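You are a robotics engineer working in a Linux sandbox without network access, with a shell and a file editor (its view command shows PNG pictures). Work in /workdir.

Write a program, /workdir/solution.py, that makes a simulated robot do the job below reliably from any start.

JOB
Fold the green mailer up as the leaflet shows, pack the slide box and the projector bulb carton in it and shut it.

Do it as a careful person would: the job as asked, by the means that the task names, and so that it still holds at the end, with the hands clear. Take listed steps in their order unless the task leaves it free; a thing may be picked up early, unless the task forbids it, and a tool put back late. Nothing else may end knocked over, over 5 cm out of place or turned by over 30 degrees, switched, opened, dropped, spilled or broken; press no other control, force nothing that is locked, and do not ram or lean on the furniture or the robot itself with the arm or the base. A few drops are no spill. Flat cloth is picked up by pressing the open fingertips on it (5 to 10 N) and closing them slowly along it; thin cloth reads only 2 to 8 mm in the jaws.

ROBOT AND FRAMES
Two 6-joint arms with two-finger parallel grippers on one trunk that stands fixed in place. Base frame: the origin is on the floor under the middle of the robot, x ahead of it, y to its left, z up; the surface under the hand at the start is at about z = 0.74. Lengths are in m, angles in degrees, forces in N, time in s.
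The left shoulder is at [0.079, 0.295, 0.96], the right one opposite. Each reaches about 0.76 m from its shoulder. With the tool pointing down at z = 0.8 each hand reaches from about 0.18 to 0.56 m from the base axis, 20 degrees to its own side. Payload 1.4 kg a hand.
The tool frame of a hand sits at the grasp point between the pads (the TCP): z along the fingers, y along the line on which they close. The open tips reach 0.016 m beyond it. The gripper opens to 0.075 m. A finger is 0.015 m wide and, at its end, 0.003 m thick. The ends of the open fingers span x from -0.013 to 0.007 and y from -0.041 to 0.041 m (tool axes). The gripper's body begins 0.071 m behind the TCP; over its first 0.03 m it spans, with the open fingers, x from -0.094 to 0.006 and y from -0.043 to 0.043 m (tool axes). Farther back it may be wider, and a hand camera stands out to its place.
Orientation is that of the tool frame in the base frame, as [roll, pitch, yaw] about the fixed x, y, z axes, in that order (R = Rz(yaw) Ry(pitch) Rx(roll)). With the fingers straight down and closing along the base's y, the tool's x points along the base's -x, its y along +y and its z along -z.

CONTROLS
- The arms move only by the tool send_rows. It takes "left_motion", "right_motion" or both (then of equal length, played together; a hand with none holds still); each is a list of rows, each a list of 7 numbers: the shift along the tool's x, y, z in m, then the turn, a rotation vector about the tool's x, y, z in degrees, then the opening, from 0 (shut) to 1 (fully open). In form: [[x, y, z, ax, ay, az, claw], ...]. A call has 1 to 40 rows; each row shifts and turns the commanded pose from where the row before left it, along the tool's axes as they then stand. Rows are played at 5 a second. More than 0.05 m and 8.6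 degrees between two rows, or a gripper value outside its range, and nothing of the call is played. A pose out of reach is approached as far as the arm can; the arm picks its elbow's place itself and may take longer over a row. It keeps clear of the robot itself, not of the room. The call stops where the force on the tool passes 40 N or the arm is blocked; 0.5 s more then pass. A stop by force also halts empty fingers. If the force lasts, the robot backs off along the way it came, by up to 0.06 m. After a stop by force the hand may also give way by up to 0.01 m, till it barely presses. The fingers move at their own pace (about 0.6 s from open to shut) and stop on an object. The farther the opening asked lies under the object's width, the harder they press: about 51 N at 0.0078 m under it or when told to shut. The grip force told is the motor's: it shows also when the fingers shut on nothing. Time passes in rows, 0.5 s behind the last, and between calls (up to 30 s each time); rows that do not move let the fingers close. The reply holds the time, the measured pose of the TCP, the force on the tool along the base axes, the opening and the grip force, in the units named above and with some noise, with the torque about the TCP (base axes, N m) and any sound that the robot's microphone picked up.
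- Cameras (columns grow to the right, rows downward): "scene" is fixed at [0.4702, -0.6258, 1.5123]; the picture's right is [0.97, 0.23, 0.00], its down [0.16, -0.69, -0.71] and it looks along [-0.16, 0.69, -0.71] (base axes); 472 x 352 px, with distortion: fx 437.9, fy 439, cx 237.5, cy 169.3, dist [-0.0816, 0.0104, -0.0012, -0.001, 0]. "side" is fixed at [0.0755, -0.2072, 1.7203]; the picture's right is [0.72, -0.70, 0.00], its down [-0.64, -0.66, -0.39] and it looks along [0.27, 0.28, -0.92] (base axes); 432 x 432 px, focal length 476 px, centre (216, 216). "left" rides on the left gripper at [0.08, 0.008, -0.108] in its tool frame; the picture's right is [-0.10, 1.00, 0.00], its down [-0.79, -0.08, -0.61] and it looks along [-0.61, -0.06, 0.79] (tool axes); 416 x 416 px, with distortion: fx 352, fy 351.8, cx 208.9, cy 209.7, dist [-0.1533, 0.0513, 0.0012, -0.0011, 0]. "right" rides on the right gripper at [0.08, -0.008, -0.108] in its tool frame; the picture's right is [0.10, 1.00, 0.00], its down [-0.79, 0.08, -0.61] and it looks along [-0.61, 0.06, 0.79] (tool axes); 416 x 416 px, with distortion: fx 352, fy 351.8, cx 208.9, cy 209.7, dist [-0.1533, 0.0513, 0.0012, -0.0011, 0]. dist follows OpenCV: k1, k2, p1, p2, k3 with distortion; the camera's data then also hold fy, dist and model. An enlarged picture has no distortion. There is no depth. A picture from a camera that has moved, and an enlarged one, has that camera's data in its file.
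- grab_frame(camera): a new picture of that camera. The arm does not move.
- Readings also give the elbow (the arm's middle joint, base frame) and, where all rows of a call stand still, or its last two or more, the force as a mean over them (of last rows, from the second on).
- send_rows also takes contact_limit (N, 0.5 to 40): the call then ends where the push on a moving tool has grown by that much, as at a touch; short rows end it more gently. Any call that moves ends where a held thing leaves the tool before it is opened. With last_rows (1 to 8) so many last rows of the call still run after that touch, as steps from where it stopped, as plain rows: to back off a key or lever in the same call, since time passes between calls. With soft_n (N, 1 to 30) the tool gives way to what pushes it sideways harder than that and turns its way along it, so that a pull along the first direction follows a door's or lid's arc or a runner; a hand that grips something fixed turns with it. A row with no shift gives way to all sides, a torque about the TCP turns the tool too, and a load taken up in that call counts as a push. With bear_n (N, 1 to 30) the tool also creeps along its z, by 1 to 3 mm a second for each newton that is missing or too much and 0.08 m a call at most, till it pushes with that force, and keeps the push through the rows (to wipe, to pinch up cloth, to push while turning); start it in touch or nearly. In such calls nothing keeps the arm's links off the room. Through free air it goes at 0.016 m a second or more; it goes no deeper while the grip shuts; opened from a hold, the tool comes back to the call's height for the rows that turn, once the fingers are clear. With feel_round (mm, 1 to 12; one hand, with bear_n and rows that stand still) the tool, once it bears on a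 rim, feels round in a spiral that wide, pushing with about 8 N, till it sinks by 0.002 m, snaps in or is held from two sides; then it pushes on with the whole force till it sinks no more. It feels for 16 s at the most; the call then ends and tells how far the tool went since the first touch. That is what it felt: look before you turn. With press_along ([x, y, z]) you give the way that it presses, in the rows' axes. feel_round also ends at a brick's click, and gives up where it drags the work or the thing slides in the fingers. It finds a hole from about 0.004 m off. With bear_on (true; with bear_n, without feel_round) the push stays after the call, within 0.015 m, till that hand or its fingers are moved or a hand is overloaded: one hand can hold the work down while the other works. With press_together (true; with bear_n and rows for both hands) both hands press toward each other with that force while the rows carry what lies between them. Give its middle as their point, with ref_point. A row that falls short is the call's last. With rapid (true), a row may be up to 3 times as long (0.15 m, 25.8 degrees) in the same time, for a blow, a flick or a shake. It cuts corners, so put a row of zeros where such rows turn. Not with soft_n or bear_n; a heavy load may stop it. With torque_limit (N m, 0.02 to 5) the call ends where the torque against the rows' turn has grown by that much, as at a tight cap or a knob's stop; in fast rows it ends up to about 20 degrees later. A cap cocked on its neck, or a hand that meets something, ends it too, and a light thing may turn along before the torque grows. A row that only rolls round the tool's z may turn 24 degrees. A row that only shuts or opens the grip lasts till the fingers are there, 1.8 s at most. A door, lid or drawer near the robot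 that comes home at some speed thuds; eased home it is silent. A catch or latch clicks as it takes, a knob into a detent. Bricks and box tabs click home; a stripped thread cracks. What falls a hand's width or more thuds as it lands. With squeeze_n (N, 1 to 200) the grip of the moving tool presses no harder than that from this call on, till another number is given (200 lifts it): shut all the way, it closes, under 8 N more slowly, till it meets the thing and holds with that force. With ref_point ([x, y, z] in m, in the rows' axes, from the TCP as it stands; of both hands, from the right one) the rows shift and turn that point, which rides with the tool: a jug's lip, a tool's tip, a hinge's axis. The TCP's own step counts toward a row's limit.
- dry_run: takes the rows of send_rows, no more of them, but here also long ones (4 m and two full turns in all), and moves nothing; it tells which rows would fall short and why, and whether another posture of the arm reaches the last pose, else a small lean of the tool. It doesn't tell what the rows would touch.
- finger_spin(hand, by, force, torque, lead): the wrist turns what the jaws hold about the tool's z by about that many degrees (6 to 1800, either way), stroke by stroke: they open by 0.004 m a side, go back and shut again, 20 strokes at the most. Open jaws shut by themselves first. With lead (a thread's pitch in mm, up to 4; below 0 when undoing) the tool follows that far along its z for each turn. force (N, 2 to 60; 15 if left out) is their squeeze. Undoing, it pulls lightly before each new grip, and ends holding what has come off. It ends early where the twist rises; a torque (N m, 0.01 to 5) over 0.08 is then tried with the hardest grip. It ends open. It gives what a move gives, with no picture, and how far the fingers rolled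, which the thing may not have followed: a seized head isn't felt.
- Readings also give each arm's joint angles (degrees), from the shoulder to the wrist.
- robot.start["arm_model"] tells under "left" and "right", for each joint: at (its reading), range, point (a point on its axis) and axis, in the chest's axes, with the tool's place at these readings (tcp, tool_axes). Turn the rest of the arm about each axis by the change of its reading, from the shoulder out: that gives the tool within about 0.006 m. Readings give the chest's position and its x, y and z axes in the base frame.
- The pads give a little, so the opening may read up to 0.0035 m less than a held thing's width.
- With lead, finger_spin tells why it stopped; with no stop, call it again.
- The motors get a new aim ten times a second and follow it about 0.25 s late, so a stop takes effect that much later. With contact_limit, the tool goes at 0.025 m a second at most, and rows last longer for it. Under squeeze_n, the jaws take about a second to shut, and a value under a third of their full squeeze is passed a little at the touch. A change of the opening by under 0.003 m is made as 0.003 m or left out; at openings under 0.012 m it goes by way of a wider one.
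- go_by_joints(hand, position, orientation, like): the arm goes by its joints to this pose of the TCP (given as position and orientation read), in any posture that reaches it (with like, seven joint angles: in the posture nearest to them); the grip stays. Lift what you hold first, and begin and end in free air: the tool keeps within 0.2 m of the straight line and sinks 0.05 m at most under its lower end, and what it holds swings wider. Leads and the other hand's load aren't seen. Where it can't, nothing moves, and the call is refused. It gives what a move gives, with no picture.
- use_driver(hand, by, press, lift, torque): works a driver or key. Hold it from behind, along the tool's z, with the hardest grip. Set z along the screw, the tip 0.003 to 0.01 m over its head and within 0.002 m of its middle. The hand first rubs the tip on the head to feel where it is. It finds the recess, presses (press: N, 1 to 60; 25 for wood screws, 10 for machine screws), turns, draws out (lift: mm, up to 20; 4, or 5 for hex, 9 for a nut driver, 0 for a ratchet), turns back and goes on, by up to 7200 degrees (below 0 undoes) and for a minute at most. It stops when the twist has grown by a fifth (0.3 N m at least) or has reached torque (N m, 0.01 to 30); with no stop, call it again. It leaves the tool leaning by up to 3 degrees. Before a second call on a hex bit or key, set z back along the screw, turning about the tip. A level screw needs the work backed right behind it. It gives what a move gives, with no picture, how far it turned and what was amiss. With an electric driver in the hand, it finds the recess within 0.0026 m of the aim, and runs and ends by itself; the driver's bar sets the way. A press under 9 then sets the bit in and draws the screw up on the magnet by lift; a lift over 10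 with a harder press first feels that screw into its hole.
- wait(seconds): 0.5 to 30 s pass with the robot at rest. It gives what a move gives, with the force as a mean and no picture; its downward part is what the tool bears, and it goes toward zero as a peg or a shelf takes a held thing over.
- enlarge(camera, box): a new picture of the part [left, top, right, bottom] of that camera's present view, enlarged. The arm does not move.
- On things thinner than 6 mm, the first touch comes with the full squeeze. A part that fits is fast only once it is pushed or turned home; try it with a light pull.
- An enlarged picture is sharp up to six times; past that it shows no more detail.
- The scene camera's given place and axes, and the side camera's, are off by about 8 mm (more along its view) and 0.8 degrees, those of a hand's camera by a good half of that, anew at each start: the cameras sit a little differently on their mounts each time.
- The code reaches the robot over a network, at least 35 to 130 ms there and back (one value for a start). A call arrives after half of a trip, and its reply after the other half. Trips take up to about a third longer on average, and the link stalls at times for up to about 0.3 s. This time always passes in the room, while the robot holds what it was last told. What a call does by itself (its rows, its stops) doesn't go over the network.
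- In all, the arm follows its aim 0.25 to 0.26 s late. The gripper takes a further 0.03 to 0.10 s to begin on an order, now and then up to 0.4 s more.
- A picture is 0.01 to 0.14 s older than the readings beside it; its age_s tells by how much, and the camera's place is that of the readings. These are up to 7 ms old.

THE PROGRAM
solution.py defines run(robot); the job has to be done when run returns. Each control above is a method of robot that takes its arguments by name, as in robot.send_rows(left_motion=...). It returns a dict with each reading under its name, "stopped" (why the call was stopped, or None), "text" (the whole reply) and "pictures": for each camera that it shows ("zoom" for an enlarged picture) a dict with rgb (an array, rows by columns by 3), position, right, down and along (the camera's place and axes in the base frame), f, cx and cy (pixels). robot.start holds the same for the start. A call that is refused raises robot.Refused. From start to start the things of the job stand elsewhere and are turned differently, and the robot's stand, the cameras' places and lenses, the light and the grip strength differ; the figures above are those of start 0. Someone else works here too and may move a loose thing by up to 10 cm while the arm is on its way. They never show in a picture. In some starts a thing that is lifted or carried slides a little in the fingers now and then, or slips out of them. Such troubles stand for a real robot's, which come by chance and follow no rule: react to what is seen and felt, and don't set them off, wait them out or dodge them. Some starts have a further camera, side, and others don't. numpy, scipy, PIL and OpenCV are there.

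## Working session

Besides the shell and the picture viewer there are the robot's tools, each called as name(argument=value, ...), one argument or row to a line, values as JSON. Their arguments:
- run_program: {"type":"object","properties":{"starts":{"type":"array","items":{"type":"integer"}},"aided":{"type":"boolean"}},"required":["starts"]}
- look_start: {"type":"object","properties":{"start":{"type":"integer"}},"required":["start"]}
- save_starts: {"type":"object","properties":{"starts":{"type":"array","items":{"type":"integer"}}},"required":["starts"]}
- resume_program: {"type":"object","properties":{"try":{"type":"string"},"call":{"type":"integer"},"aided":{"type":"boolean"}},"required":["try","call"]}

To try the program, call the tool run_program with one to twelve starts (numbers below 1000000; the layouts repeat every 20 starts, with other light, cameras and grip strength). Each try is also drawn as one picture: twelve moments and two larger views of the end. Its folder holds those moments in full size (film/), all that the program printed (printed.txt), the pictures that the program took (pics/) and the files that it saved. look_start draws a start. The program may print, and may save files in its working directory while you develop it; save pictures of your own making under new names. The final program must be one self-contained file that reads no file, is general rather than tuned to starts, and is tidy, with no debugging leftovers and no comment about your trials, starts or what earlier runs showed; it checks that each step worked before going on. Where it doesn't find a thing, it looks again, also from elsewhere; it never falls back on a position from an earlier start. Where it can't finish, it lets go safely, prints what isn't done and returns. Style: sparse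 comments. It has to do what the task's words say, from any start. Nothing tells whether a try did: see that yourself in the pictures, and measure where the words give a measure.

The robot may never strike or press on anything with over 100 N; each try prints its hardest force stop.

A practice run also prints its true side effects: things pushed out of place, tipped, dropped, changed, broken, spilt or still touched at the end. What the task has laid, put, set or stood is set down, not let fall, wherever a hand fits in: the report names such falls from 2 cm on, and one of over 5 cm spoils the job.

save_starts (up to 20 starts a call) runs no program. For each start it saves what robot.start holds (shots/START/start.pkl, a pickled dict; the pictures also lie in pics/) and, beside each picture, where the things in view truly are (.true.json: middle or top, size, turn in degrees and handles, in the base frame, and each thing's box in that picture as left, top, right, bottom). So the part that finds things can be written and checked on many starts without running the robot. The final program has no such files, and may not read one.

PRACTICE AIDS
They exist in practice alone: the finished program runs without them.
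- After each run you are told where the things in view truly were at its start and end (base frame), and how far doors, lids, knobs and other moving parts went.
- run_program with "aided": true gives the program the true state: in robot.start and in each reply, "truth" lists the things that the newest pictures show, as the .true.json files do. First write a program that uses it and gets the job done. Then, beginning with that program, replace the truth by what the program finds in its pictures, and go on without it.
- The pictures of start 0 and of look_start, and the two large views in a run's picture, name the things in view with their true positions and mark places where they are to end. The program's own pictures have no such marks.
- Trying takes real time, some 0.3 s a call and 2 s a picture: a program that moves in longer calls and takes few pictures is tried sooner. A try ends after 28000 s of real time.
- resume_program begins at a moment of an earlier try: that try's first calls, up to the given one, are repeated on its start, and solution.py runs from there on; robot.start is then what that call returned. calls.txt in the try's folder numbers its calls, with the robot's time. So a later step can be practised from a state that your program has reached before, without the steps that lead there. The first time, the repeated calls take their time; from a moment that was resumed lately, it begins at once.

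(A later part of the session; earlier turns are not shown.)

run_program(
  starts=[81,82,84,87,89,90,91,98,120,123,132,134],
  aided=true,
)

```text
start 81: the program ran to its end; ended at 986 s after 664 calls; force stops 0; side effects: none; picture: runs/147_start81/film.png
truly, at the start (base frame, m): green mailer middle [0.289, -0.032, 0.741], turned -78.0 degrees; slide box middle [0.599, 0.169, 0.749], turned 170.0 degrees; green mailer inside top [0.293, -0.032, 0.743], turned -78.0 degrees; projector bulb carton middle [0.365, -0.361, 0.749], turned 165.0 degrees; worn impeller middle [0.27, 0.46, 0.753], turned -90.0 degrees; green mailer right inner wall middle [0.328, -0.215, 0.741], turned to -0.0 degrees (shut 90.0, open 0.0); green mailer right wall top middle [0.32, -0.181, 0.741], turned to -0.0 degrees (shut 90.0, open 0.0); green mailer right outer wall middle [0.313, -0.146, 0.741], turned to -0.0 degrees (shut 90.0, open 0.0); pump strainer middle [0.375, 0.65, 0.904], turned -90.0 degrees; pump housing middle [0.384, 0.642, 0.869], turned -90.0 degrees; green mailer right front ear middle [0.23, -0.15, 0.741], turned to -0.0 degrees (shut 90.0, open 0.0); green mailer right back ear middle [0.391, -0.116, 0.741], turned to 0.0 degrees (shut 90.0, open 0.0); pump gasket middle [0.375, 0.65, 0.841], turned -90.0 degrees; scrap tray middle [0.45, 0.415, 0.754], turned -90.0 degrees; pump motor middle [0.375, 0.65, 0.828], turned -90.0 degrees; green mailer right lid wing middle [0.472, -0.092, 0.741], turned to 0.0 degrees (shut 90.0, open 0.0)
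truly, at the end (base frame, m): green mailer middle [0.359, -0.003, 0.741], turned -83.0 degrees; slide box middle [0.36, -0.002, 0.752], turned 98.0 degrees; green mailer inside top [0.363, -0.002, 0.743], turned -83.0 degrees; projector bulb carton middle [0.362, -0.001, 0.771], turned -82.0 degrees; worn impeller middle [0.27, 0.46, 0.753], turned -90.0 degrees; knurled panel nut middle [0.26, -0.551, 0.755], turned -90.0 degrees; pump strainer middle [0.375, 0.65, 0.904], turned -90.0 degrees; cartridge fuse middle [0.321, -0.58, 0.761], turned -90.0 degrees; cartridge fuse middle [0.369, -0.58, 0.761], turned -90.0 degrees; scrap tray middle [0.45, 0.415, 0.754], turned -90.0 degrees; knurled panel nut middle [0.26, -0.609, 0.755], turned -90.0 degrees; fuse parts board middle [0.35, -0.58, 0.752], turned -90.0 degrees; main plug middle [0.44, -0.58, 0.772], turned -90.0 degrees; green mailer left wall top middle [0.35, 0.077, 0.807], turned to 80.3 degrees (shut 90.0, open 0.0); green mailer right wall top middle [0.369, -0.082, 0.807], turned to 83.1 degrees (shut 90.0, open 0.0); green mailer left lid wing middle [0.347, 0.065, 0.816], turned to 97.4 degrees (shut 90.0, open 0.0)
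truly, parts that move: green mailer right inner wall turns from 90 (shut) to 0 (open) degrees: -0 at the start, -0 to 106.9 on the way, 96.2 at the end; green mailer right wall top turns from 90 (shut) to 0 (open) degrees: -0 at the start, -1 to 98.3 on the way, 83.1 at the end; green mailer right outer wall turns from 90 (shut) to 0 (open) degrees: -0 at the start, -1.2 to 90.5 on the way, 89.6 at the end; green mailer right front ear turns from 90 (shut) to 0 (open) degrees: -0 at the start, -21 to 172 on the way, 89.5 at the end; green mailer right back ear turns from 90 (shut) to 0 (open) degrees: 0 at the start, -14.4 to 172 on the way, 89.5 at the end; green mailer right lid wing turns from 90 (shut) to 0 (open) degrees: 0 at the start, -0.8 to 172 on the way, 96.4 at the end; green mailer left inner wall turns from 90 (shut) to 0 (open) degrees: -0 at the start, -0 to 109.1 on the way, 99 at the end; green mailer back wall turns from 90 (shut) to 0 (open) degrees: -0 at the start, -0 to 94.6 on the way, 91.1 at the end

start 82: the program ran to its end; ended at 834 s after 578 calls; force stops 0; side effects: none; picture: runs/147_start82/film.png
truly, at the start (base frame, m): green mailer middle [0.349, 0.02, 0.741], turned -69.0 degrees; slide box middle [0.473, 0.265, 0.749], turned 4.0 degrees; green mailer inside top [0.352, 0.021, 0.743], turned -69.0 degrees; projector bulb carton middle [0.544, -0.142, 0.749], turned -158.0 degrees; worn impeller middle [0.32, 0.61, 0.753], turned -90.0 degrees; green mailer right front ear middle [0.307, -0.105, 0.741], turned to -0.0 degrees (shut 90.0, open 0.0); green mailer right outer wall middle [0.389, -0.089, 0.741], turned to -0.0 degrees (shut 90.0, open 0.0); green mailer right wall top middle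 [0.402, -0.122, 0.741], turned to -0.0 degrees (shut 90.0, open 0.0); scrap tray middle [0.5, 0.565, 0.754], turned -90.0 degrees; green mailer right inner wall middle [0.414, -0.155, 0.741], turned to -0.0 degrees (shut 90.0, open 0.0); green mailer front wall middle [0.27, -0.009, 0.741], turned to 0.0 degrees (shut 90.0, open 0.0); pump housing middle [0.434, 0.792, 0.869], turned -90.0 degrees; green mailer right back ear middle [0.462, -0.047, 0.741], turned to 0.0 degrees (shut 90.0, open 0.0); pump motor middle [0.425, 0.8, 0.828], turned -90.0 degrees; green mailer back wall middle [0.427, 0.049, 0.741], turned to -0.0 degrees (shut 90.0, open 0.0); green mailer left front ear middle [0.235, 0.087, 0.741], turned to -0.0 degrees (shut 90.0, open 0.0)
truly, at the end (base frame, m): green mailer middle [0.361, 0.013, 0.741], turned -90.0 degrees; slide box middle [0.365, 0.013, 0.752], turned -90.0 degrees; green mailer inside top [0.365, 0.013, 0.743], turned -90.0 degrees; projector bulb carton middle [0.363, 0.013, 0.771], turned -90.0 degrees; knurled panel nut middle [0.31, -0.401, 0.755], turned -90.0 degrees; knurled panel nut middle [0.31, -0.459, 0.755], turned -90.0 degrees; cartridge fuse middle [0.371, -0.43, 0.761], turned -90.0 degrees; cartridge fuse middle [0.419, -0.43, 0.761], turned -90.0 degrees; fuse parts board middle [0.4, -0.43, 0.752], turned -90.0 degrees; main plug middle [0.49, -0.43, 0.772], turned -90.0 degrees; worn impeller middle [0.32, 0.61, 0.753], turned -90.0 degrees; panel cover middle [0.308, -0.68, 0.751], turned -90.0 degrees; scrap tray middle [0.5, 0.565, 0.754], turned -90.0 degrees; green mailer left wall top middle [0.362, 0.093, 0.807], turned to 83.8 degrees (shut 90.0, open 0.0); green mailer left front ear middle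 [0.333, 0.094, 0.773], turned to 89.5 degrees (shut 90.0, open 0.0); green mailer left outer wall middle [0.362, 0.097, 0.774], turned to 89.6 degrees (shut 90.0, open 0.0)
truly, parts that move: green mailer right front ear turns from 90 (shut) to 0 (open) degrees: -0 at the start, -19.7 to 172 on the way, 89.5 at the end; green mailer right outer wall turns from 90 (shut) to 0 (open) degrees: -0 at the start, -0.9 to 90.5 on the way, 89.6 at the end; green mailer right wall top turns from 90 (shut) to 0 (open) degrees: -0 at the start, -1.1 to 98.5 on the way, 82.6 at the end; green mailer right inner wall turns from 90 (shut) to 0 (open) degrees: -0 at the start, -0 to 109.7 on the way, 96.7 at the end; green mailer front wall turns from 90 (shut) to 0 (open) degrees: 0 at the start, 0 to 145.3 on the way, 89.2 at the end; green mailer right back ear turns from 90 (shut) to 0 (open) degrees: 0 at the start, -14.4 to 170.6 on the way, 89.5 at the end; green mailer back wall turns from 90 (shut) to 0 (open) degrees: -0 at the start, -0.1 to 92.7 on the way, 91.2 at the end; green mailer left front ear turns from 90 (shut) to 0 (open) degrees: -0 at the start, -19.7 to 172 on the way, 89.5 at the end

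start 84: the program ran to its end; ended at 892 s after 601 calls; force stops 1, the hardest at 46 N; side effects: none; picture: runs/147_start84/film.png
truly, at the start (base frame, m): green mailer middle [0.392, -0.016, 0.741], turned -108.0 degrees; slide box middle [0.645, 0.254, 0.749], turned 171.0 degrees; green mailer inside top [0.396, -0.017, 0.743], turned -108.0 degrees; projector bulb carton middle [0.501, -0.25, 0.749], turned 116.0 degrees; worn impeller middle [0.32, 0.56, 0.753], turned -90.0 degrees; knurled panel nut middle [0.31, -0.451, 0.755], turned -90.0 degrees; knurled panel nut middle [0.31, -0.509, 0.755], turned -90.0 degrees; cartridge fuse middle [0.371, -0.48, 0.761], turned -90.0 degrees; pump strainer middle [0.425, 0.75, 0.904], turned -90.0 degrees; pump housing middle [0.434, 0.742, 0.869], turned -90.0 degrees; scrap tray middle [0.5, 0.515, 0.754], turned -90.0 degrees; pump gasket middle [0.425, 0.75, 0.841], turned -90.0 degrees; cartridge fuse middle [0.419, -0.48, 0.761], turned -90.0 degrees; fuse parts board middle [0.4, -0.48, 0.752], turned -90.0 degrees; pump motor middle [0.425, 0.75, 0.828], turned -90.0 degrees; main plug middle [0.49, -0.48, 0.772], turned -90.0 degrees
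truly, at the end (base frame, m): green mailer middle [0.36, 0.025, 0.741], turned -90.0 degrees; slide box middle [0.46, 0.302, 0.749], turned -179.0 degrees; green mailer inside top [0.364, 0.025, 0.743], turned -90.0 degrees; projector bulb carton middle [0.451, -0.269, 0.749], turned -180.0 degrees; knurled panel nut middle [0.31, -0.451, 0.755], turned -90.0 degrees; knurled panel nut middle [0.31, -0.509, 0.755], turned -90.0 degrees; cartridge fuse middle [0.371, -0.48, 0.761], turned -90.0 degrees; worn impeller middle [0.32, 0.56, 0.753], turned -90.0 degrees; cartridge fuse middle [0.419, -0.48, 0.761], turned -90.0 degrees; fuse parts board middle [0.4, -0.48, 0.752], turned -90.0 degrees; steel wing nut middle [0.394, 0.696, 0.917], turned -90.0 degrees; main plug middle [0.49, -0.48, 0.772], turned -90.0 degrees; scrap tray middle [0.5, 0.515, 0.754], turned -90.0 degrees; green mailer left lid wing middle [0.415, 0.121, 0.856], turned to -0.8 degrees (shut 90.0, open 0.0); pump strainer middle [0.425, 0.75, 0.904], turned -90.0 degrees; green mailer left wall top middle [0.36, 0.105, 0.807], turned to 80.3 degrees (shut 90.0, open 0.0)
truly, parts that move: green mailer right inner wall turns from 90 (shut) to 0 (open) degrees: -0 at the start, -0 to 109.2 on the way, 43 at the end; green mailer right wall top turns from 90 (shut) to 0 (open) degrees: -0 at the start, -0.8 to 98.3 on the way, 25.5 at the end; green mailer right outer wall turns from 90 (shut) to 0 (open) degrees: -0 at the start, -0.7 to 90.5 on the way, 50.6 at the end; green mailer back wall turns from 90 (shut) to 0 (open) degrees: -0 at the start, -0 to 92.7 on the way, 89.1 at the end; green mailer right back ear turns from 90 (shut) to 0 (open) degrees: 0 at the start, -14.2 to 172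 on the way, 90.1 at the end; green mailer front wall turns from 90 (shut) to 0 (open) degrees: 0 at the start, 0 to 145.7 on the way, 88.5 at the end; green mailer right front ear turns from 90 (shut) to 0 (open) degrees: -0 at the start, -20.9 to 172 on the way, 87.1 at the end; green mailer left outer wall turns from 90 (shut) to 0 (open) degrees: -0 at the start, -1 to 90.6 on the way, 89.6 at the end

start 87: the program ran to its end; ended at 1003 s after 691 calls; force stops 0; side effects: none; picture: runs/147_start87/film.png
truly, at the start (base frame, m): green mailer middle [0.281, 0.054, 0.741], turned -128.0 degrees; slide box middle [0.606, 0.295, 0.749], turned -17.0 degrees; green mailer inside top [0.284, 0.051, 0.743], turned -128.0 degrees; projector bulb carton middle [0.473, -0.245, 0.749], turned -37.0 degrees; green mailer right back ear middle [0.282, -0.078, 0.741], turned to 0.0 degrees (shut 90.0, open 0.0); green mailer right outer wall middle [0.209, -0.037, 0.741], turned to -0.0 degrees (shut 90.0, open 0.0); green mailer right wall top middle [0.187, -0.065, 0.741], turned to -0.0 degrees (shut 90.0, open 0.0); green mailer right lid wing middle [0.352, -0.125, 0.741], turned to 0.0 degrees (shut 90.0, open 0.0); green mailer right inner wall middle [0.165, -0.093, 0.741], turned to -0.0 degrees (shut 90.0, open 0.0); green mailer back wall middle [0.347, 0.001, 0.741], turned to -0.0 degrees (shut 90.0, open 0.0); worn impeller middle [0.27, 0.56, 0.753], turned -90.0 degrees; green mailer lid middle [0.412, -0.05, 0.741], turned to -0.0 degrees (shut 90.0, open 0.0); green mailer right front ear middle [0.153, 0.025, 0.741], turned to -0.0 degrees (shut 90.0, open 0.0); green mailer front wall middle [0.216, 0.106, 0.741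], turned to 0.0 degrees (shut 90.0, open 0.0); green mailer tuck flap middle [0.473, -0.099, 0.741], turned to -0.0 degrees (shut 90.0, open 0.0); pump strainer middle [0.375, 0.75, 0.904], turned -90.0 degrees
truly, at the end (base frame, m): green mailer middle [0.437, -0.014, 0.741], turned -101.0 degrees; slide box middle [0.438, -0.011, 0.752], turned -101.0 degrees; green mailer inside top [0.441, -0.014, 0.743], turned -101.0 degrees; projector bulb carton middle [0.442, -0.014, 0.771], turned 79.0 degrees; knurled panel nut middle [0.26, -0.451, 0.755], turned -90.0 degrees; cartridge fuse middle [0.321, -0.48, 0.761], turned -90.0 degrees; cartridge fuse middle [0.369, -0.48, 0.761], turned -90.0 degrees; knurled panel nut middle [0.26, -0.509, 0.755], turned -90.0 degrees; fuse parts board middle [0.35, -0.48, 0.752], turned -90.0 degrees; main plug middle [0.44, -0.48, 0.772], turned -90.0 degrees; worn impeller middle [0.27, 0.56, 0.753], turned -90.0 degrees; scrap tray middle [0.45, 0.515, 0.754], turned -90.0 degrees; pump strainer middle [0.375, 0.75, 0.904], turned -90.0 degrees; pump housing middle [0.384, 0.742, 0.869], turned -90.0 degrees; pump gasket middle [0.375, 0.75, 0.841], turned -90.0 degrees; panel cover middle [0.258, -0.73, 0.751], turned -90.0 degrees
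truly, parts that move: green mailer right back ear turns from 90 (shut) to 0 (open) degrees: 0 at the start, -14.5 to 172 on the way, 89.5 at the end; green mailer right outer wall turns from 90 (shut) to 0 (open) degrees: -0 at the start, -1.6 to 90.5 on the way, 89.6 at the end; green mailer right wall top turns from 90 (shut) to 0 (open) degrees: -0 at the start, -0.7 to 98.4 on the way, 81.8 at the end; green mailer right lid wing turns from 90 (shut) to 0 (open) degrees: 0 at the start, -1.1 to 169.1 on the way, 94.6 at the end; green mailer right inner wall turns from 90 (shut) to 0 (open) degrees: -0 at the start, -0 to 109.8 on the way, 97.5 at the end; green mailer back wall turns from 90 (shut) to 0 (open) degrees: -0 at the start, -0 to 100.5 on the way, 91.1 at the end; green mailer lid turns from 90 (shut) to 0 (open) degrees: -0 at the start, -6.8 to 85.7 on the way, 52.2 at the end; green mailer right front ear turns from 90 (shut) to 0 (open) degrees: -0 at the start, -6.3 to 172 on the way, 89.5 at the end

start 89: the program ran to its end; ended at 919 s after 630 calls; force stops 0; side effects: none; picture: runs/147_start89/film.png
truly, at the start (base frame, m): green mailer middle [0.37, 0.002, 0.741], turned -107.0 degrees; slide box middle [0.516, 0.308, 0.749], turned -102.0 degrees; green mailer inside top [0.374, 0.001, 0.743], turned -107.0 degrees; projector bulb carton middle [0.555, -0.176, 0.749], turned -148.0 degrees; knurled panel nut middle [0.31, -0.409, 0.755], turned -90.0 degrees; knurled panel nut middle [0.31, -0.351, 0.755], turned -90.0 degrees; cartridge fuse middle [0.371, -0.38, 0.761], turned -90.0 degrees; worn impeller middle [0.32, 0.66, 0.753], turned -90.0 degrees; cartridge fuse middle [0.419, -0.38, 0.761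], turned -90.0 degrees; fuse parts board middle [0.4, -0.38, 0.752], turned -90.0 degrees; panel cover middle [0.308, -0.63, 0.751], turned -90.0 degrees; scrap tray middle [0.5, 0.615, 0.754], turned -90.0 degrees; main plug middle [0.49, -0.38, 0.772], turned -90.0 degrees; green mailer right inner wall middle [0.314, -0.176, 0.741], turned to -0.0 degrees (shut 90.0, open 0.0); fuse panel middle [0.475, -0.63, 0.763], turned -90.0 degrees; green mailer right wall top middle [0.324, -0.143, 0.741], turned to -0.0 degrees (shut 90.0, open 0.0)
truly, at the end (base frame, m): green mailer middle [0.367, 0.017, 0.741], turned -87.0 degrees; slide box middle [0.369, 0.016, 0.752], turned 94.0 degrees; green mailer inside top [0.371, 0.017, 0.743], turned -87.0 degrees; projector bulb carton middle [0.37, 0.013, 0.771], turned -86.0 degrees; knurled panel nut middle [0.31, -0.409, 0.755], turned -90.0 degrees; knurled panel nut middle [0.31, -0.351, 0.755], turned -90.0 degrees; cartridge fuse middle [0.371, -0.38, 0.761], turned -90.0 degrees; cartridge fuse middle [0.419, -0.38, 0.761], turned -90.0 degrees; fuse parts board middle [0.4, -0.38, 0.752], turned -90.0 degrees; main plug middle [0.49, -0.38, 0.772], turned -90.0 degrees; panel cover middle [0.308, -0.63, 0.751], turned -90.0 degrees; fuse panel middle [0.475, -0.63, 0.763], turned -90.0 degrees; scrap tray middle [0.5, 0.615, 0.754], turned -90.0 degrees; green mailer left wall top middle [0.363, 0.097, 0.807], turned to 80.2 degrees (shut 90.0, open 0.0); green mailer left outer wall middle [0.362, 0.1, 0.774], turned to 89.7 degrees (shut 90.0, open 0.0); green mailer left front ear middle [0.333, 0.095, 0.773], turned to 89.5 degrees (shut 90.0, open 0.0)
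truly, parts that move: green mailer right inner wall turns from 90 (shut) to 0 (open) degrees: -0 at the start, -0.1 to 108.1 on the way, 96.3 at the end; green mailer right wall top turns from 90 (shut) to 0 (open) degrees: -0 at the start, -1 to 98.2 on the way, 83.1 at the end; green mailer left inner wall turns from 90 (shut) to 0 (open) degrees: -0 at the start, -0 to 109.9 on the way, 99 at the end; green mailer back wall turns from 90 (shut) to 0 (open) degrees: -0 at the start, -0 to 94.8 on the way, 91.2 at the end; green mailer left back ear turns from 90 (shut) to 0 (open) degrees: 0 at the start, -15 to 166.5 on the way, 89.5 at the end; green mailer left outer wall turns from 90 (shut) to 0 (open) degrees: -0 at the start, -1 to 90.5 on the way, 89.7 at the end; green mailer right back ear turns from 90 (shut) to 0 (open) degrees: 0 at the start, -13.8 to 172 on the way, 89.6 at the end; green mailer lid turns from 90 (shut) to 0 (open) degrees: -0 at the start, -6.7 to 91.5 on the way, 91.5 at the end

start 90: the program ran to its end; ended at 916 s after 622 calls; force stops 0; side effects: none; picture: runs/147_start90/film.png
truly, at the start (base frame, m): green mailer middle [0.383, -0.015, 0.741], turned -104.0 degrees; slide box middle [0.535, 0.141, 0.749], turned -19.0 degrees; green mailer inside top [0.387, -0.016, 0.743], turned -104.0 degrees; projector bulb carton middle [0.511, -0.297, 0.749], turned 53.0 degrees; worn impeller middle [0.37, 0.51, 0.753], turned -90.0 degrees; pump strainer middle [0.475, 0.7, 0.904], turned -90.0 degrees; pump housing middle [0.484, 0.692, 0.869], turned -90.0 degrees; pump gasket middle [0.475, 0.7, 0.841], turned -90.0 degrees; knurled panel nut middle [0.36, -0.501, 0.755], turned -90.0 degrees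; pump motor middle [0.475, 0.7, 0.828], turned -90.0 degrees; knurled panel nut middle [0.36, -0.559, 0.755], turned -90.0 degrees; scrap tray middle [0.55, 0.465, 0.754], turned -90.0 degrees; cartridge fuse middle [0.421, -0.53, 0.761], turned -90.0 degrees; cartridge fuse middle [0.469, -0.53, 0.761], turned -90.0 degrees; fuse parts board middle [0.45, -0.53, 0.752], turned -90.0 degrees; main plug middle [0.54, -0.53, 0.772], turned -90.0 degrees
truly, at the end (base frame, m): green mailer middle [0.366, 0.004, 0.741], turned -85.0 degrees; slide box middle [0.371, 0.011, 0.752], turned -85.0 degrees; green mailer inside top [0.37, 0.004, 0.743], turned -85.0 degrees; projector bulb carton middle [0.367, 0.008, 0.771], turned 96.0 degrees; worn impeller middle [0.37, 0.51, 0.753], turned -90.0 degrees; cartridge fuse middle [0.421, -0.53, 0.761], turned -90.0 degrees; steel wing nut middle [0.444, 0.646, 0.917], turned -90.0 degrees; cartridge fuse middle [0.469, -0.53, 0.761], turned -90.0 degrees; fuse parts board middle [0.45, -0.53, 0.752], turned -90.0 degrees; pump strainer middle [0.475, 0.7, 0.904], turned -90.0 degrees; main plug middle [0.54, -0.53, 0.772], turned -90.0 degrees; scrap tray middle [0.55, 0.465, 0.754], turned -90.0 degrees; pump housing middle [0.484, 0.692, 0.869], turned -90.0 degrees; pump gasket middle [0.475, 0.7, 0.841], turned -90.0 degrees; green mailer left wall top middle [0.36, 0.084, 0.807], turned to 80.5 degrees (shut 90.0, open 0.0); pump motor middle [0.475, 0.7, 0.828], turned -90.0 degrees
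truly, parts that move: green mailer right inner wall turns from 90 (shut) to 0 (open) degrees: -0 at the start, -0 to 107.7 on the way, 91.2 at the end; green mailer right wall top turns from 90 (shut) to 0 (open) degrees: -0 at the start, -0.8 to 98.1 on the way, 88.2 at the end; green mailer back wall turns from 90 (shut) to 0 (open) degrees: -0 at the start, -0 to 94.3 on the way, 91.1 at the end; green mailer front wall turns from 90 (shut) to 0 (open) degrees: 0 at the start, -0.1 to 145 on the way, 90.5 at the end; green mailer right back ear turns from 90 (shut) to 0 (open) degrees: 0 at the start, -14.3 to 165.5 on the way, 89.5 at the end; green mailer right outer wall turns from 90 (shut) to 0 (open) degrees: -0 at the start, -1 to 90.4 on the way, 89.6 at the end; green mailer left back ear turns from 90 (shut) to 0 (open) degrees: 0 at the start, -15.2 to 169.1 on the way, 89.5 at the end; green mailer left outer wall turns from 90 (shut) to 0 (open) degrees: -0 at the start, -0.2 to 90.6 on the way, 89.7 at the end

start 91: the program ran to its end; ended at 840 s after 559 calls; force stops 0; side effects: none; picture: runs/147_start91/film.png
truly, at the start (base frame, m): green mailer middle [0.34, -0.076, 0.741], turned -68.0 degrees; slide box middle [0.517, 0.194, 0.749], turned 38.0 degrees; green mailer inside top [0.344, -0.074, 0.743], turned -68.0 degrees; projector bulb carton middle [0.588, -0.203, 0.749], turned -11.0 degrees; knurled panel nut middle [0.31, -0.559, 0.755], turned -90.0 degrees; knurled panel nut middle [0.31, -0.501, 0.755], turned -90.0 degrees; cartridge fuse middle [0.371, -0.53, 0.761], turned -90.0 degrees; worn impeller middle [0.32, 0.51, 0.753], turned -90.0 degrees; pump strainer middle [0.425, 0.7, 0.904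], turned -90.0 degrees; cartridge fuse middle [0.419, -0.53, 0.761], turned -90.0 degrees; pump housing middle [0.434, 0.692, 0.869], turned -90.0 degrees; fuse parts board middle [0.4, -0.53, 0.752], turned -90.0 degrees; pump gasket middle [0.425, 0.7, 0.841], turned -90.0 degrees; scrap tray middle [0.5, 0.465, 0.754], turned -90.0 degrees; main plug middle [0.49, -0.53, 0.772], turned -90.0 degrees; pump motor middle [0.425, 0.7, 0.828], turned -90.0 degrees
truly, at the end (base frame, m): green mailer middle [0.358, 0.008, 0.741], turned -88.0 degrees; slide box middle [0.363, 0.008, 0.752], turned -87.0 degrees; green mailer inside top [0.362, 0.008, 0.743], turned -88.0 degrees; projector bulb carton middle [0.362, 0.009, 0.771], turned 93.0 degrees; knurled panel nut middle [0.31, -0.501, 0.755], turned -90.0 degrees; worn impeller middle [0.32, 0.51, 0.753], turned -90.0 degrees; cartridge fuse middle [0.371, -0.53, 0.761], turned -90.0 degrees; steel wing nut middle [0.394, 0.646, 0.917], turned -90.0 degrees; knurled panel nut middle [0.31, -0.559, 0.755], turned -90.0 degrees; cartridge fuse middle [0.419, -0.53, 0.761], turned -90.0 degrees; fuse parts board middle [0.4, -0.53, 0.752], turned -90.0 degrees; main plug middle [0.49, -0.53, 0.772], turned -90.0 degrees; scrap tray middle [0.5, 0.465, 0.754], turned -90.0 degrees; pump strainer middle [0.425, 0.7, 0.904], turned -90.0 degrees; pump housing middle [0.434, 0.692, 0.869], turned -90.0 degrees; pump gasket middle [0.425, 0.7, 0.841], turned -90.0 degrees
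truly, parts that move: green mailer right inner wall turns from 90 (shut) to 0 (open) degrees: -0 at the start, -0 to 110.5 on the way, 97.4 at the end; green mailer right front ear turns from 90 (shut) to 0 (open) degrees: -0 at the start, -13.2 to 172 on the way, 89.5 at the end; green mailer right wall top turns from 90 (shut) to 0 (open) degrees: -0 at the start, -0.8 to 98.4 on the way, 81.9 at the end; green mailer right outer wall turns from 90 (shut) to 0 (open) degrees: -0 at the start, -0.8 to 90.5 on the way, 89.6 at the end; green mailer back wall turns from 90 (shut) to 0 (open) degrees: -0 at the start, -0 to 92.7 on the way, 91.1 at the end; green mailer left back ear turns from 90 (shut) to 0 (open) degrees: 0 at the start, -14.7 to 172 on the way, 89.5 at the end; green mailer lid turns from 90 (shut) to 0 (open) degrees: -0 at the start, -6.3 to 91.5 on the way, 91.5 at the end; green mailer right back ear turns from 90 (shut) to 0 (open) degrees: 0 at the start, -14 to 172 on the way, 89.5 at the end

start 98: the program ran to its end; ended at 988 s after 663 calls; force stops 0; side effects: none; picture: runs/147_start98/film.png
truly, at the start (base frame, m): green mailer middle [0.336, -0.103, 0.741], turned -91.0 degrees; slide box middle [0.49, 0.253, 0.749], turned -8.0 degrees; green mailer inside top [0.34, -0.103, 0.743], turned -91.0 degrees; projector bulb carton middle [0.543, -0.367, 0.749], turned -74.0 degrees; pump strainer middle [0.375, 0.65, 0.904], turned -90.0 degrees; cartridge fuse middle [0.321, -0.58, 0.761], turned -90.0 degrees; knurled panel nut middle [0.26, -0.551, 0.755], turned -90.0 degrees; knurled panel nut middle [0.26, -0.609, 0.755], turned -90.0 degrees; pump housing middle [0.384, 0.642, 0.869], turned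 -90.0 degrees; steel wing nut middle [0.437, 0.65, 0.917], turned -90.0 degrees; cartridge fuse middle [0.369, -0.58, 0.761], turned -90.0 degrees; pump gasket middle [0.375, 0.65, 0.841], turned -90.0 degrees; fuse parts board middle [0.35, -0.58, 0.752], turned -90.0 degrees; scrap tray middle [0.45, 0.415, 0.754], turned -90.0 degrees; worn impeller middle [0.27, 0.46, 0.753], turned -90.0 degrees; main plug middle [0.44, -0.58, 0.772], turned -90.0 degrees
truly, at the end (base frame, m): green mailer middle [0.427, -0.008, 0.741], turned -101.0 degrees; slide box middle [0.431, -0.01, 0.752], turned -99.0 degrees; green mailer inside top [0.431, -0.009, 0.743], turned -101.0 degrees; projector bulb carton middle [0.438, 0.004, 0.771], turned 79.0 degrees; worn impeller middle [0.27, 0.46, 0.753], turned -90.0 degrees; knurled panel nut middle [0.26, -0.551, 0.755], turned -90.0 degrees; pump strainer middle [0.375, 0.65, 0.904], turned -90.0 degrees; cartridge fuse middle [0.321, -0.58, 0.761], turned -90.0 degrees; pump housing middle [0.384, 0.642, 0.869], turned -90.0 degrees; cartridge fuse middle [0.369, -0.58, 0.761], turned -90.0 degrees; scrap tray middle [0.45, 0.415, 0.754], turned -90.0 degrees; knurled panel nut middle [0.26, -0.609, 0.755], turned -90.0 degrees; fuse parts board middle [0.35, -0.58, 0.752], turned -90.0 degrees; main plug middle [0.44, -0.58, 0.772], turned -90.0 degrees; pump motor middle [0.375, 0.65, 0.828], turned -90.0 degrees; green mailer right wall top middle [0.411, -0.087, 0.807], turned to 82.1 degrees (shut 90.0, open 0.0)
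truly, parts that move: green mailer right inner wall turns from 90 (shut) to 0 (open) degrees: -0 at the start, -0 to 109.7 on the way, 97.2 at the end; green mailer right wall top turns from 90 (shut) to 0 (open) degrees: -0 at the start, -1 to 98.2 on the way, 82.1 at the end; green mailer back wall turns from 90 (shut) to 0 (open) degrees: -0 at the start, -0 to 92.7 on the way, 91.1 at the end; green mailer left back ear turns from 90 (shut) to 0 (open) degrees: 0 at the start, -15.4 to 167.7 on the way, 89.5 at the end; green mailer lid turns from 90 (shut) to 0 (open) degrees: -0 at the start, -6.7 to 84.7 on the way, 52.3 at the end; green mailer left outer wall turns from 90 (shut) to 0 (open) degrees: -0 at the start, -0.8 to 90.7 on the way, 89.7 at the end; green mailer right back ear turns from 90 (shut) to 0 (open) degrees: 0 at the start, -13.9 to 172 on the way, 89.5 at the end; green mailer left lid wing turns from 90 (shut) to 0 (open) degrees: 0 at the start, -3.7 to 172 on the way, 97.2 at the end

start 120: the program ran to its end; ended at 983 s after 678 calls; force stops 0; side effects: none; picture: runs/147_start120/film.png
truly, at the start (base frame, m): green mailer middle [0.27, 0.08, 0.741], turned -87.0 degrees; slide box middle [0.387, 0.28, 0.749], turned 113.0 degrees; green mailer inside top [0.274, 0.08, 0.743], turned -87.0 degrees; projector bulb carton middle [0.422, -0.182, 0.749], turned -169.0 degrees; green mailer left back ear middle [0.348, 0.186, 0.741], turned to 0.0 degrees (shut 90.0, open 0.0); green mailer left wall top middle [0.264, 0.231, 0.741], turned to -0.0 degrees (shut 90.0, open 0.0); green mailer left outer wall middle [0.265, 0.196, 0.741], turned to -0.0 degrees (shut 90.0, open 0.0); green mailer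 left inner wall middle [0.262, 0.266, 0.741], turned to -0.0 degrees (shut 90.0, open 0.0); cartridge fuse middle [0.271, -0.48, 0.761], turned -90.0 degrees; cartridge fuse middle [0.319, -0.48, 0.761], turned -90.0 degrees; green mailer left lid wing middle [0.432, 0.183, 0.741], turned to 0.0 degrees (shut 90.0, open 0.0); main plug middle [0.39, -0.48, 0.772], turned -90.0 degrees; knurled panel nut middle [0.21, -0.451, 0.755], turned -90.0 degrees; fuse parts board middle [0.3, -0.48, 0.752], turned -90.0 degrees; green mailer back wall middle [0.354, 0.083, 0.741], turned to -0.0 degrees (shut 90.0, open 0.0); green mailer left front ear middle [0.183, 0.179, 0.741], turned to -0.0 degrees (shut 90.0, open 0.0)
truly, at the end (base frame, m): green mailer middle [0.356, 0.006, 0.741], turned -80.0 degrees; slide box middle [0.356, 0.009, 0.752], turned 101.0 degrees; green mailer inside top [0.36, 0.007, 0.743], turned -80.0 degrees; projector bulb carton middle [0.358, 0.008, 0.771], turned -78.0 degrees; cartridge fuse middle [0.271, -0.48, 0.761], turned -90.0 degrees; cartridge fuse middle [0.319, -0.48, 0.761], turned -90.0 degrees; knurled panel nut middle [0.21, -0.451, 0.755], turned -90.0 degrees; main plug middle [0.39, -0.48, 0.772], turned -90.0 degrees; fuse parts board middle [0.3, -0.48, 0.752], turned -90.0 degrees; knurled panel nut middle [0.21, -0.509, 0.755], turned -90.0 degrees; scrap tray middle [0.4, 0.515, 0.754], turned -90.0 degrees; worn impeller middle [0.22, 0.56, 0.753], turned -90.0 degrees; green mailer left wall top middle [0.342, 0.085, 0.807], turned to 79.9 degrees (shut 90.0, open 0.0); pump motor middle [0.325, 0.75, 0.828], turned -90.0 degrees; green mailer left lid wing middle [0.34, 0.074, 0.817], turned to 97.2 degrees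 (shut 90.0, open 0.0); panel cover middle [0.208, -0.73, 0.751], turned -90.0 degrees
truly, parts that move: green mailer left back ear turns from 90 (shut) to 0 (open) degrees: 0 at the start, -15.1 to 172 on the way, 89.5 at the end; green mailer left wall top turns from 90 (shut) to 0 (open) degrees: -0 at the start, -0.3 to 89.8 on the way, 79.9 at the end; green mailer left outer wall turns from 90 (shut) to 0 (open) degrees: -0 at the start, -0.5 to 90.6 on the way, 89.7 at the end; green mailer left inner wall turns from 90 (shut) to 0 (open) degrees: -0 at the start, -0 to 109.7 on the way, 99.3 at the end; green mailer left lid wing turns from 90 (shut) to 0 (open) degrees: 0 at the start, -1.5 to 172 on the way, 97.2 at the end; green mailer back wall turns from 90 (shut) to 0 (open) degrees: -0 at the start, -0 to 99.4 on the way, 91.1 at the end; green mailer left front ear turns from 90 (shut) to 0 (open) degrees: -0 at the start, -18.4 to 170.8 on the way, 89.5 at the end; green mailer lid turns from 90 (shut) to 0 (open) degrees: -0 at the start, -6.9 to 85.5 on the way, 52.8 at the end

start 123: the program ran to its end; ended at 795 s after 562 calls; force stops 0; side effects: none; picture: runs/147_start123/film.png
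truly, at the start (base frame, m): green mailer middle [0.31, -0.07, 0.741], turned -66.0 degrees; slide box middle [0.501, 0.238, 0.749], turned 115.0 degrees; green mailer inside top [0.313, -0.069, 0.743], turned -66.0 degrees; projector bulb carton middle [0.541, -0.211, 0.749], turned 42.0 degrees; steel wing nut middle [0.394, 0.646, 0.917], turned -90.0 degrees; worn impeller middle [0.32, 0.51, 0.753], turned -90.0 degrees; green mailer right wall top middle [0.37, -0.21, 0.741], turned to -0.0 degrees (shut 90.0, open 0.0); green mailer right outer wall middle [0.356, -0.177, 0.741], turned to -0.0 degrees (shut 90.0, open 0.0); pump strainer middle [0.425, 0.7, 0.904], turned -90.0 degrees; green mailer right front ear middle [0.275, -0.198, 0.741], turned to -0.0 degrees (shut 90.0, open 0.0); green mailer right inner wall middle [0.384, -0.242, 0.741], turned to -0.0 degrees (shut 90.0, open 0.0); pump housing middle [0.434, 0.692, 0.869], turned -90.0 degrees; pump gasket middle [0.425, 0.7, 0.841], turned -90.0 degrees; green mailer right back ear middle [0.426, -0.131, 0.741], turned to 0.0 degrees (shut 90.0, open 0.0); green mailer front wall middle [0.233, -0.104, 0.741], turned to 0.0 degrees (shut 90.0, open 0.0); scrap tray middle [0.5, 0.465, 0.754], turned -90.0 degrees
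truly, at the end (base frame, m): green mailer middle [0.353, 0.003, 0.741], turned -24.0 degrees; slide box middle [0.465, 0.301, 0.749], turned 180.0 degrees; green mailer inside top [0.354, 0.007, 0.743], turned -24.0 degrees; projector bulb carton middle [0.453, -0.27, 0.749], turned -1.0 degrees; knurled panel nut middle [0.31, -0.501, 0.755], turned -90.0 degrees; worn impeller middle [0.32, 0.51, 0.753], turned -90.0 degrees; cartridge fuse middle [0.371, -0.53, 0.761], turned -90.0 degrees; knurled panel nut middle [0.31, -0.559, 0.755], turned -90.0 degrees; steel wing nut middle [0.394, 0.646, 0.917], turned -90.0 degrees; cartridge fuse middle [0.419, -0.53, 0.761], turned -90.0 degrees; fuse parts board middle [0.4, -0.53, 0.752], turned -90.0 degrees; main plug middle [0.49, -0.53, 0.772], turned -90.0 degrees; pump strainer middle [0.425, 0.7, 0.904], turned -90.0 degrees; scrap tray middle [0.5, 0.465, 0.754], turned -90.0 degrees; green mailer left lid wing middle [0.287, 0.092, 0.856], turned to 0.8 degrees (shut 90.0, open 0.0); steel wing nut middle [0.487, 0.7, 0.917], turned -90.0 degrees
truly, parts that move: green mailer right wall top turns from 90 (shut) to 0 (open) degrees: -0 at the start, -0.8 to 98.1 on the way, 37.7 at the end; green mailer right outer wall turns from 90 (shut) to 0 (open) degrees: -0 at the start, -1.2 to 90.5 on the way, 51.3 at the end; green mailer right front ear turns from 90 (shut) to 0 (open) degrees: -0 at the start, -13.8 to 172 on the way, 89.2 at the end; green mailer right inner wall turns from 90 (shut) to 0 (open) degrees: -0 at the start, -0 to 117.2 on the way, 66.8 at the end; green mailer right back ear turns from 90 (shut) to 0 (open) degrees: 0 at the start, -14.3 to 172 on the way, 89.1 at the end; green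 mailer front wall turns from 90 (shut) to 0 (open) degrees: 0 at the start, 0 to 143.2 on the way, 88.3 at the end; green mailer back wall turns from 90 (shut) to 0 (open) degrees: -0 at the start, -0 to 97.3 on the way, 88.4 at the end; green mailer left back ear turns from 90 (shut) to 0 (open) degrees: 0 at the start, -14.6 to 168.4 on the way, 89.5 at the end

start 132: the program ran to its end; ended at 814 s after 557 calls; force stops 0; side effects: none; picture: runs/147_start132/film.png
truly, at the start (base frame, m): green mailer middle [0.323, 0.011, 0.741], turned -102.0 degrees; slide box middle [0.522, 0.168, 0.749], turned -6.0 degrees; green mailer inside top [0.327, 0.01, 0.743], turned -102.0 degrees; projector bulb carton middle [0.497, -0.241, 0.749], turned 120.0 degrees; pump strainer middle [0.375, 0.7, 0.904], turned -90.0 degrees; pump housing middle [0.384, 0.692, 0.869], turned -90.0 degrees; worn impeller middle [0.27, 0.51, 0.753], turned -90.0 degrees; green mailer right inner wall middle [0.284, -0.171, 0.741], turned to -0.0 degrees (shut 90.0, open 0.0); pump gasket middle [0.375, 0.7, 0.841], turned -90.0 degrees; green mailer right wall top middle [0.291, -0.137, 0.741], turned to -0.0 degrees (shut 90.0, open 0.0); green mailer right back ear middle [0.382, -0.106, 0.741], turned to 0.0 degrees (shut 90.0, open 0.0); green mailer right outer wall middle [0.298, -0.102, 0.741], turned to -0.0 degrees (shut 90.0, open 0.0); scrap tray middle [0.45, 0.465, 0.754], turned -90.0 degrees; pump motor middle [0.375, 0.7, 0.828], turned -90.0 degrees; green mailer right lid wing middle [0.465, -0.117, 0.741], turned to 0.0 degrees (shut 90.0, open 0.0); green mailer right front ear middle [0.221, -0.072, 0.741], turned to -0.0 degrees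 (shut 90.0, open 0.0)
truly, at the end (base frame, m): green mailer middle [0.439, -0.103, 0.741], turned -58.0 degrees; slide box middle [0.474, 0.299, 0.749], turned 0.0 degrees; green mailer inside top [0.442, -0.1, 0.743], turned -58.0 degrees; projector bulb carton middle [0.385, -0.298, 0.749], turned -143.0 degrees; knurled panel nut middle [0.26, -0.501, 0.755], turned -90.0 degrees; cartridge fuse middle [0.321, -0.53, 0.761], turned -90.0 degrees; worn impeller middle [0.27, 0.51, 0.753], turned -90.0 degrees; cartridge fuse middle [0.369, -0.53, 0.761], turned -90.0 degrees; knurled panel nut middle [0.26, -0.559, 0.755], turned -90.0 degrees; fuse parts board middle [0.35, -0.53, 0.752], turned -90.0 degrees; main plug middle [0.44, -0.53, 0.772], turned -90.0 degrees; scrap tray middle [0.45, 0.465, 0.754], turned -90.0 degrees; green mailer right front ear middle [0.455, -0.184, 0.773], turned to 96.2 degrees (shut 90.0, open 0.0); green mailer front wall middle [0.394, -0.131, 0.774], turned to 87.9 degrees (shut 90.0, open 0.0); green mailer right inner wall middle [0.538, -0.261, 0.742], turned to 0.2 degrees (shut 90.0, open 0.0); green mailer right wall top middle [0.52, -0.231, 0.742], turned to -0.1 degrees (shut 90.0, open 0.0)
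truly, parts that move: green mailer right inner wall turns from 90 (shut) to 0 (open) degrees: -0 at the start, -0 to 1.3 on the way, 0.2 at the end; green mailer right wall top turns from 90 (shut) to 0 (open) degrees: -0 at the start, -1.1 to 0.5 on the way, -0.1 at the end; green mailer right back ear turns from 90 (shut) to 0 (open) degrees: 0 at the start, -14.1 to 172 on the way, 95.9 at the end; green mailer right outer wall turns from 90 (shut) to 0 (open) degrees: -0 at the start, -1.3 to 6.1 on the way, 0 at the end; green mailer right lid wing turns from 90 (shut) to 0 (open) degrees: 0 at the start, 0 to 0 on the way, 0 at the end; green mailer right front ear turns from 90 (shut) to 0 (open) degrees: -0 at the start, -24.1 to 172 on the way, 96.2 at the end; green mailer left inner wall turns from 90 (shut) to 0 (open) degrees: -0 at the start, -0 to 82.5 on the way, 42.8 at the end; green mailer left wall top turns from 90 (shut) to 0 (open) degrees: -0 at the start, -0 to 90 on the way, 51.9 at the end

start 134: the program ran to its end; ended at 901 s after 607 calls; force stops 0; side effects: none; picture: runs/147_start134/film.png
truly, at the start (base frame, m): green mailer middle [0.294, 0.06, 0.741], turned -89.0 degrees; slide box middle [0.56, 0.434, 0.749], turned 132.0 degrees; green mailer inside top [0.298, 0.06, 0.743], turned -89.0 degrees; projector bulb carton middle [0.462, -0.13, 0.749], turned -60.0 degrees; cartridge fuse middle [0.321, -0.38, 0.761], turned -90.0 degrees; knurled panel nut middle [0.26, -0.409, 0.755], turned -90.0 degrees; knurled panel nut middle [0.26, -0.351, 0.755], turned -90.0 degrees; cartridge fuse middle [0.369, -0.38, 0.761], turned -90.0 degrees; fuse parts board middle [0.35, -0.38, 0.752],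 turned -90.0 degrees; main plug middle [0.44, -0.38, 0.772], turned -90.0 degrees; panel cover middle [0.258, -0.63, 0.751], turned -90.0 degrees; worn impeller middle [0.27, 0.66, 0.753], turned -90.0 degrees; fuse panel middle [0.425, -0.63, 0.763], turned -90.0 degrees; green mailer right inner wall middle [0.298, -0.127, 0.741], turned to -0.0 degrees (shut 90.0, open 0.0); scrap tray middle [0.45, 0.615, 0.754], turned -90.0 degrees; green mailer right wall top middle [0.297, -0.092, 0.741], turned to -0.0 degrees (shut 90.0, open 0.0)
truly, at the end (base frame, m): green mailer middle [0.392, 0.007, 0.741], turned -90.0 degrees; slide box middle [0.394, 0.006, 0.752], turned -89.0 degrees; green mailer inside top [0.396, 0.007, 0.743], turned -90.0 degrees; projector bulb carton middle [0.395, 0.009, 0.771], turned 90.0 degrees; knurled panel nut middle [0.26, -0.409, 0.755], turned -90.0 degrees; cartridge fuse middle [0.321, -0.38, 0.761], turned -90.0 degrees; knurled panel nut middle [0.26, -0.351, 0.755], turned -90.0 degrees; cartridge fuse middle [0.369, -0.38, 0.761], turned -90.0 degrees; fuse parts board middle [0.35, -0.38, 0.752], turned -90.0 degrees; main plug middle [0.44, -0.38, 0.772], turned -90.0 degrees; panel cover middle [0.258, -0.63, 0.751], turned -90.0 degrees; worn impeller middle [0.27, 0.66, 0.753], turned -90.0 degrees; scrap tray middle [0.45, 0.615, 0.754], turned -90.0 degrees; fuse panel middle [0.425, -0.63, 0.763], turned -90.0 degrees; green mailer left wall top middle [0.392, 0.087, 0.807], turned to 80.6 degrees (shut 90.0, open 0.0); green mailer left lid wing middle [0.388, 0.076, 0.817], turned to 97.1 degrees (shut 90.0, open 0.0)
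truly, parts that move: green mailer right inner wall turns from 90 (shut) to 0 (open) degrees: -0 at the start, -0 to 107.3 on the way, 97.3 at the end; green mailer right wall top turns from 90 (shut) to 0 (open) degrees: -0 at the start, -1.1 to 98.5 on the way, 82.1 at the end; green mailer left inner wall turns from 90 (shut) to 0 (open) degrees: -0 at the start, -0 to 110 on the way, 98.7 at the end; green mailer left wall top turns from 90 (shut) to 0 (open) degrees: -0 at the start, -0.3 to 90.9 on the way, 80.6 at the end; green mailer left outer wall turns from 90 (shut) to 0 (open) degrees: -0 at the start, -0.2 to 90.4 on the way, 89.6 at the end; green mailer back wall turns from 90 (shut) to 0 (open) degrees: -0 at the start, -0 to 100.9 on the way, 91.1 at the end; green mailer left back ear turns from 90 (shut) to 0 (open) degrees: 0 at the start, -15.4 to 168.7 on the way, 89.5 at the end; green mailer right back ear turns from 90 (shut) to 0 (open) degrees: 0 at the start, -14.5 to 167.9 on the way, 89.5 at the end
```

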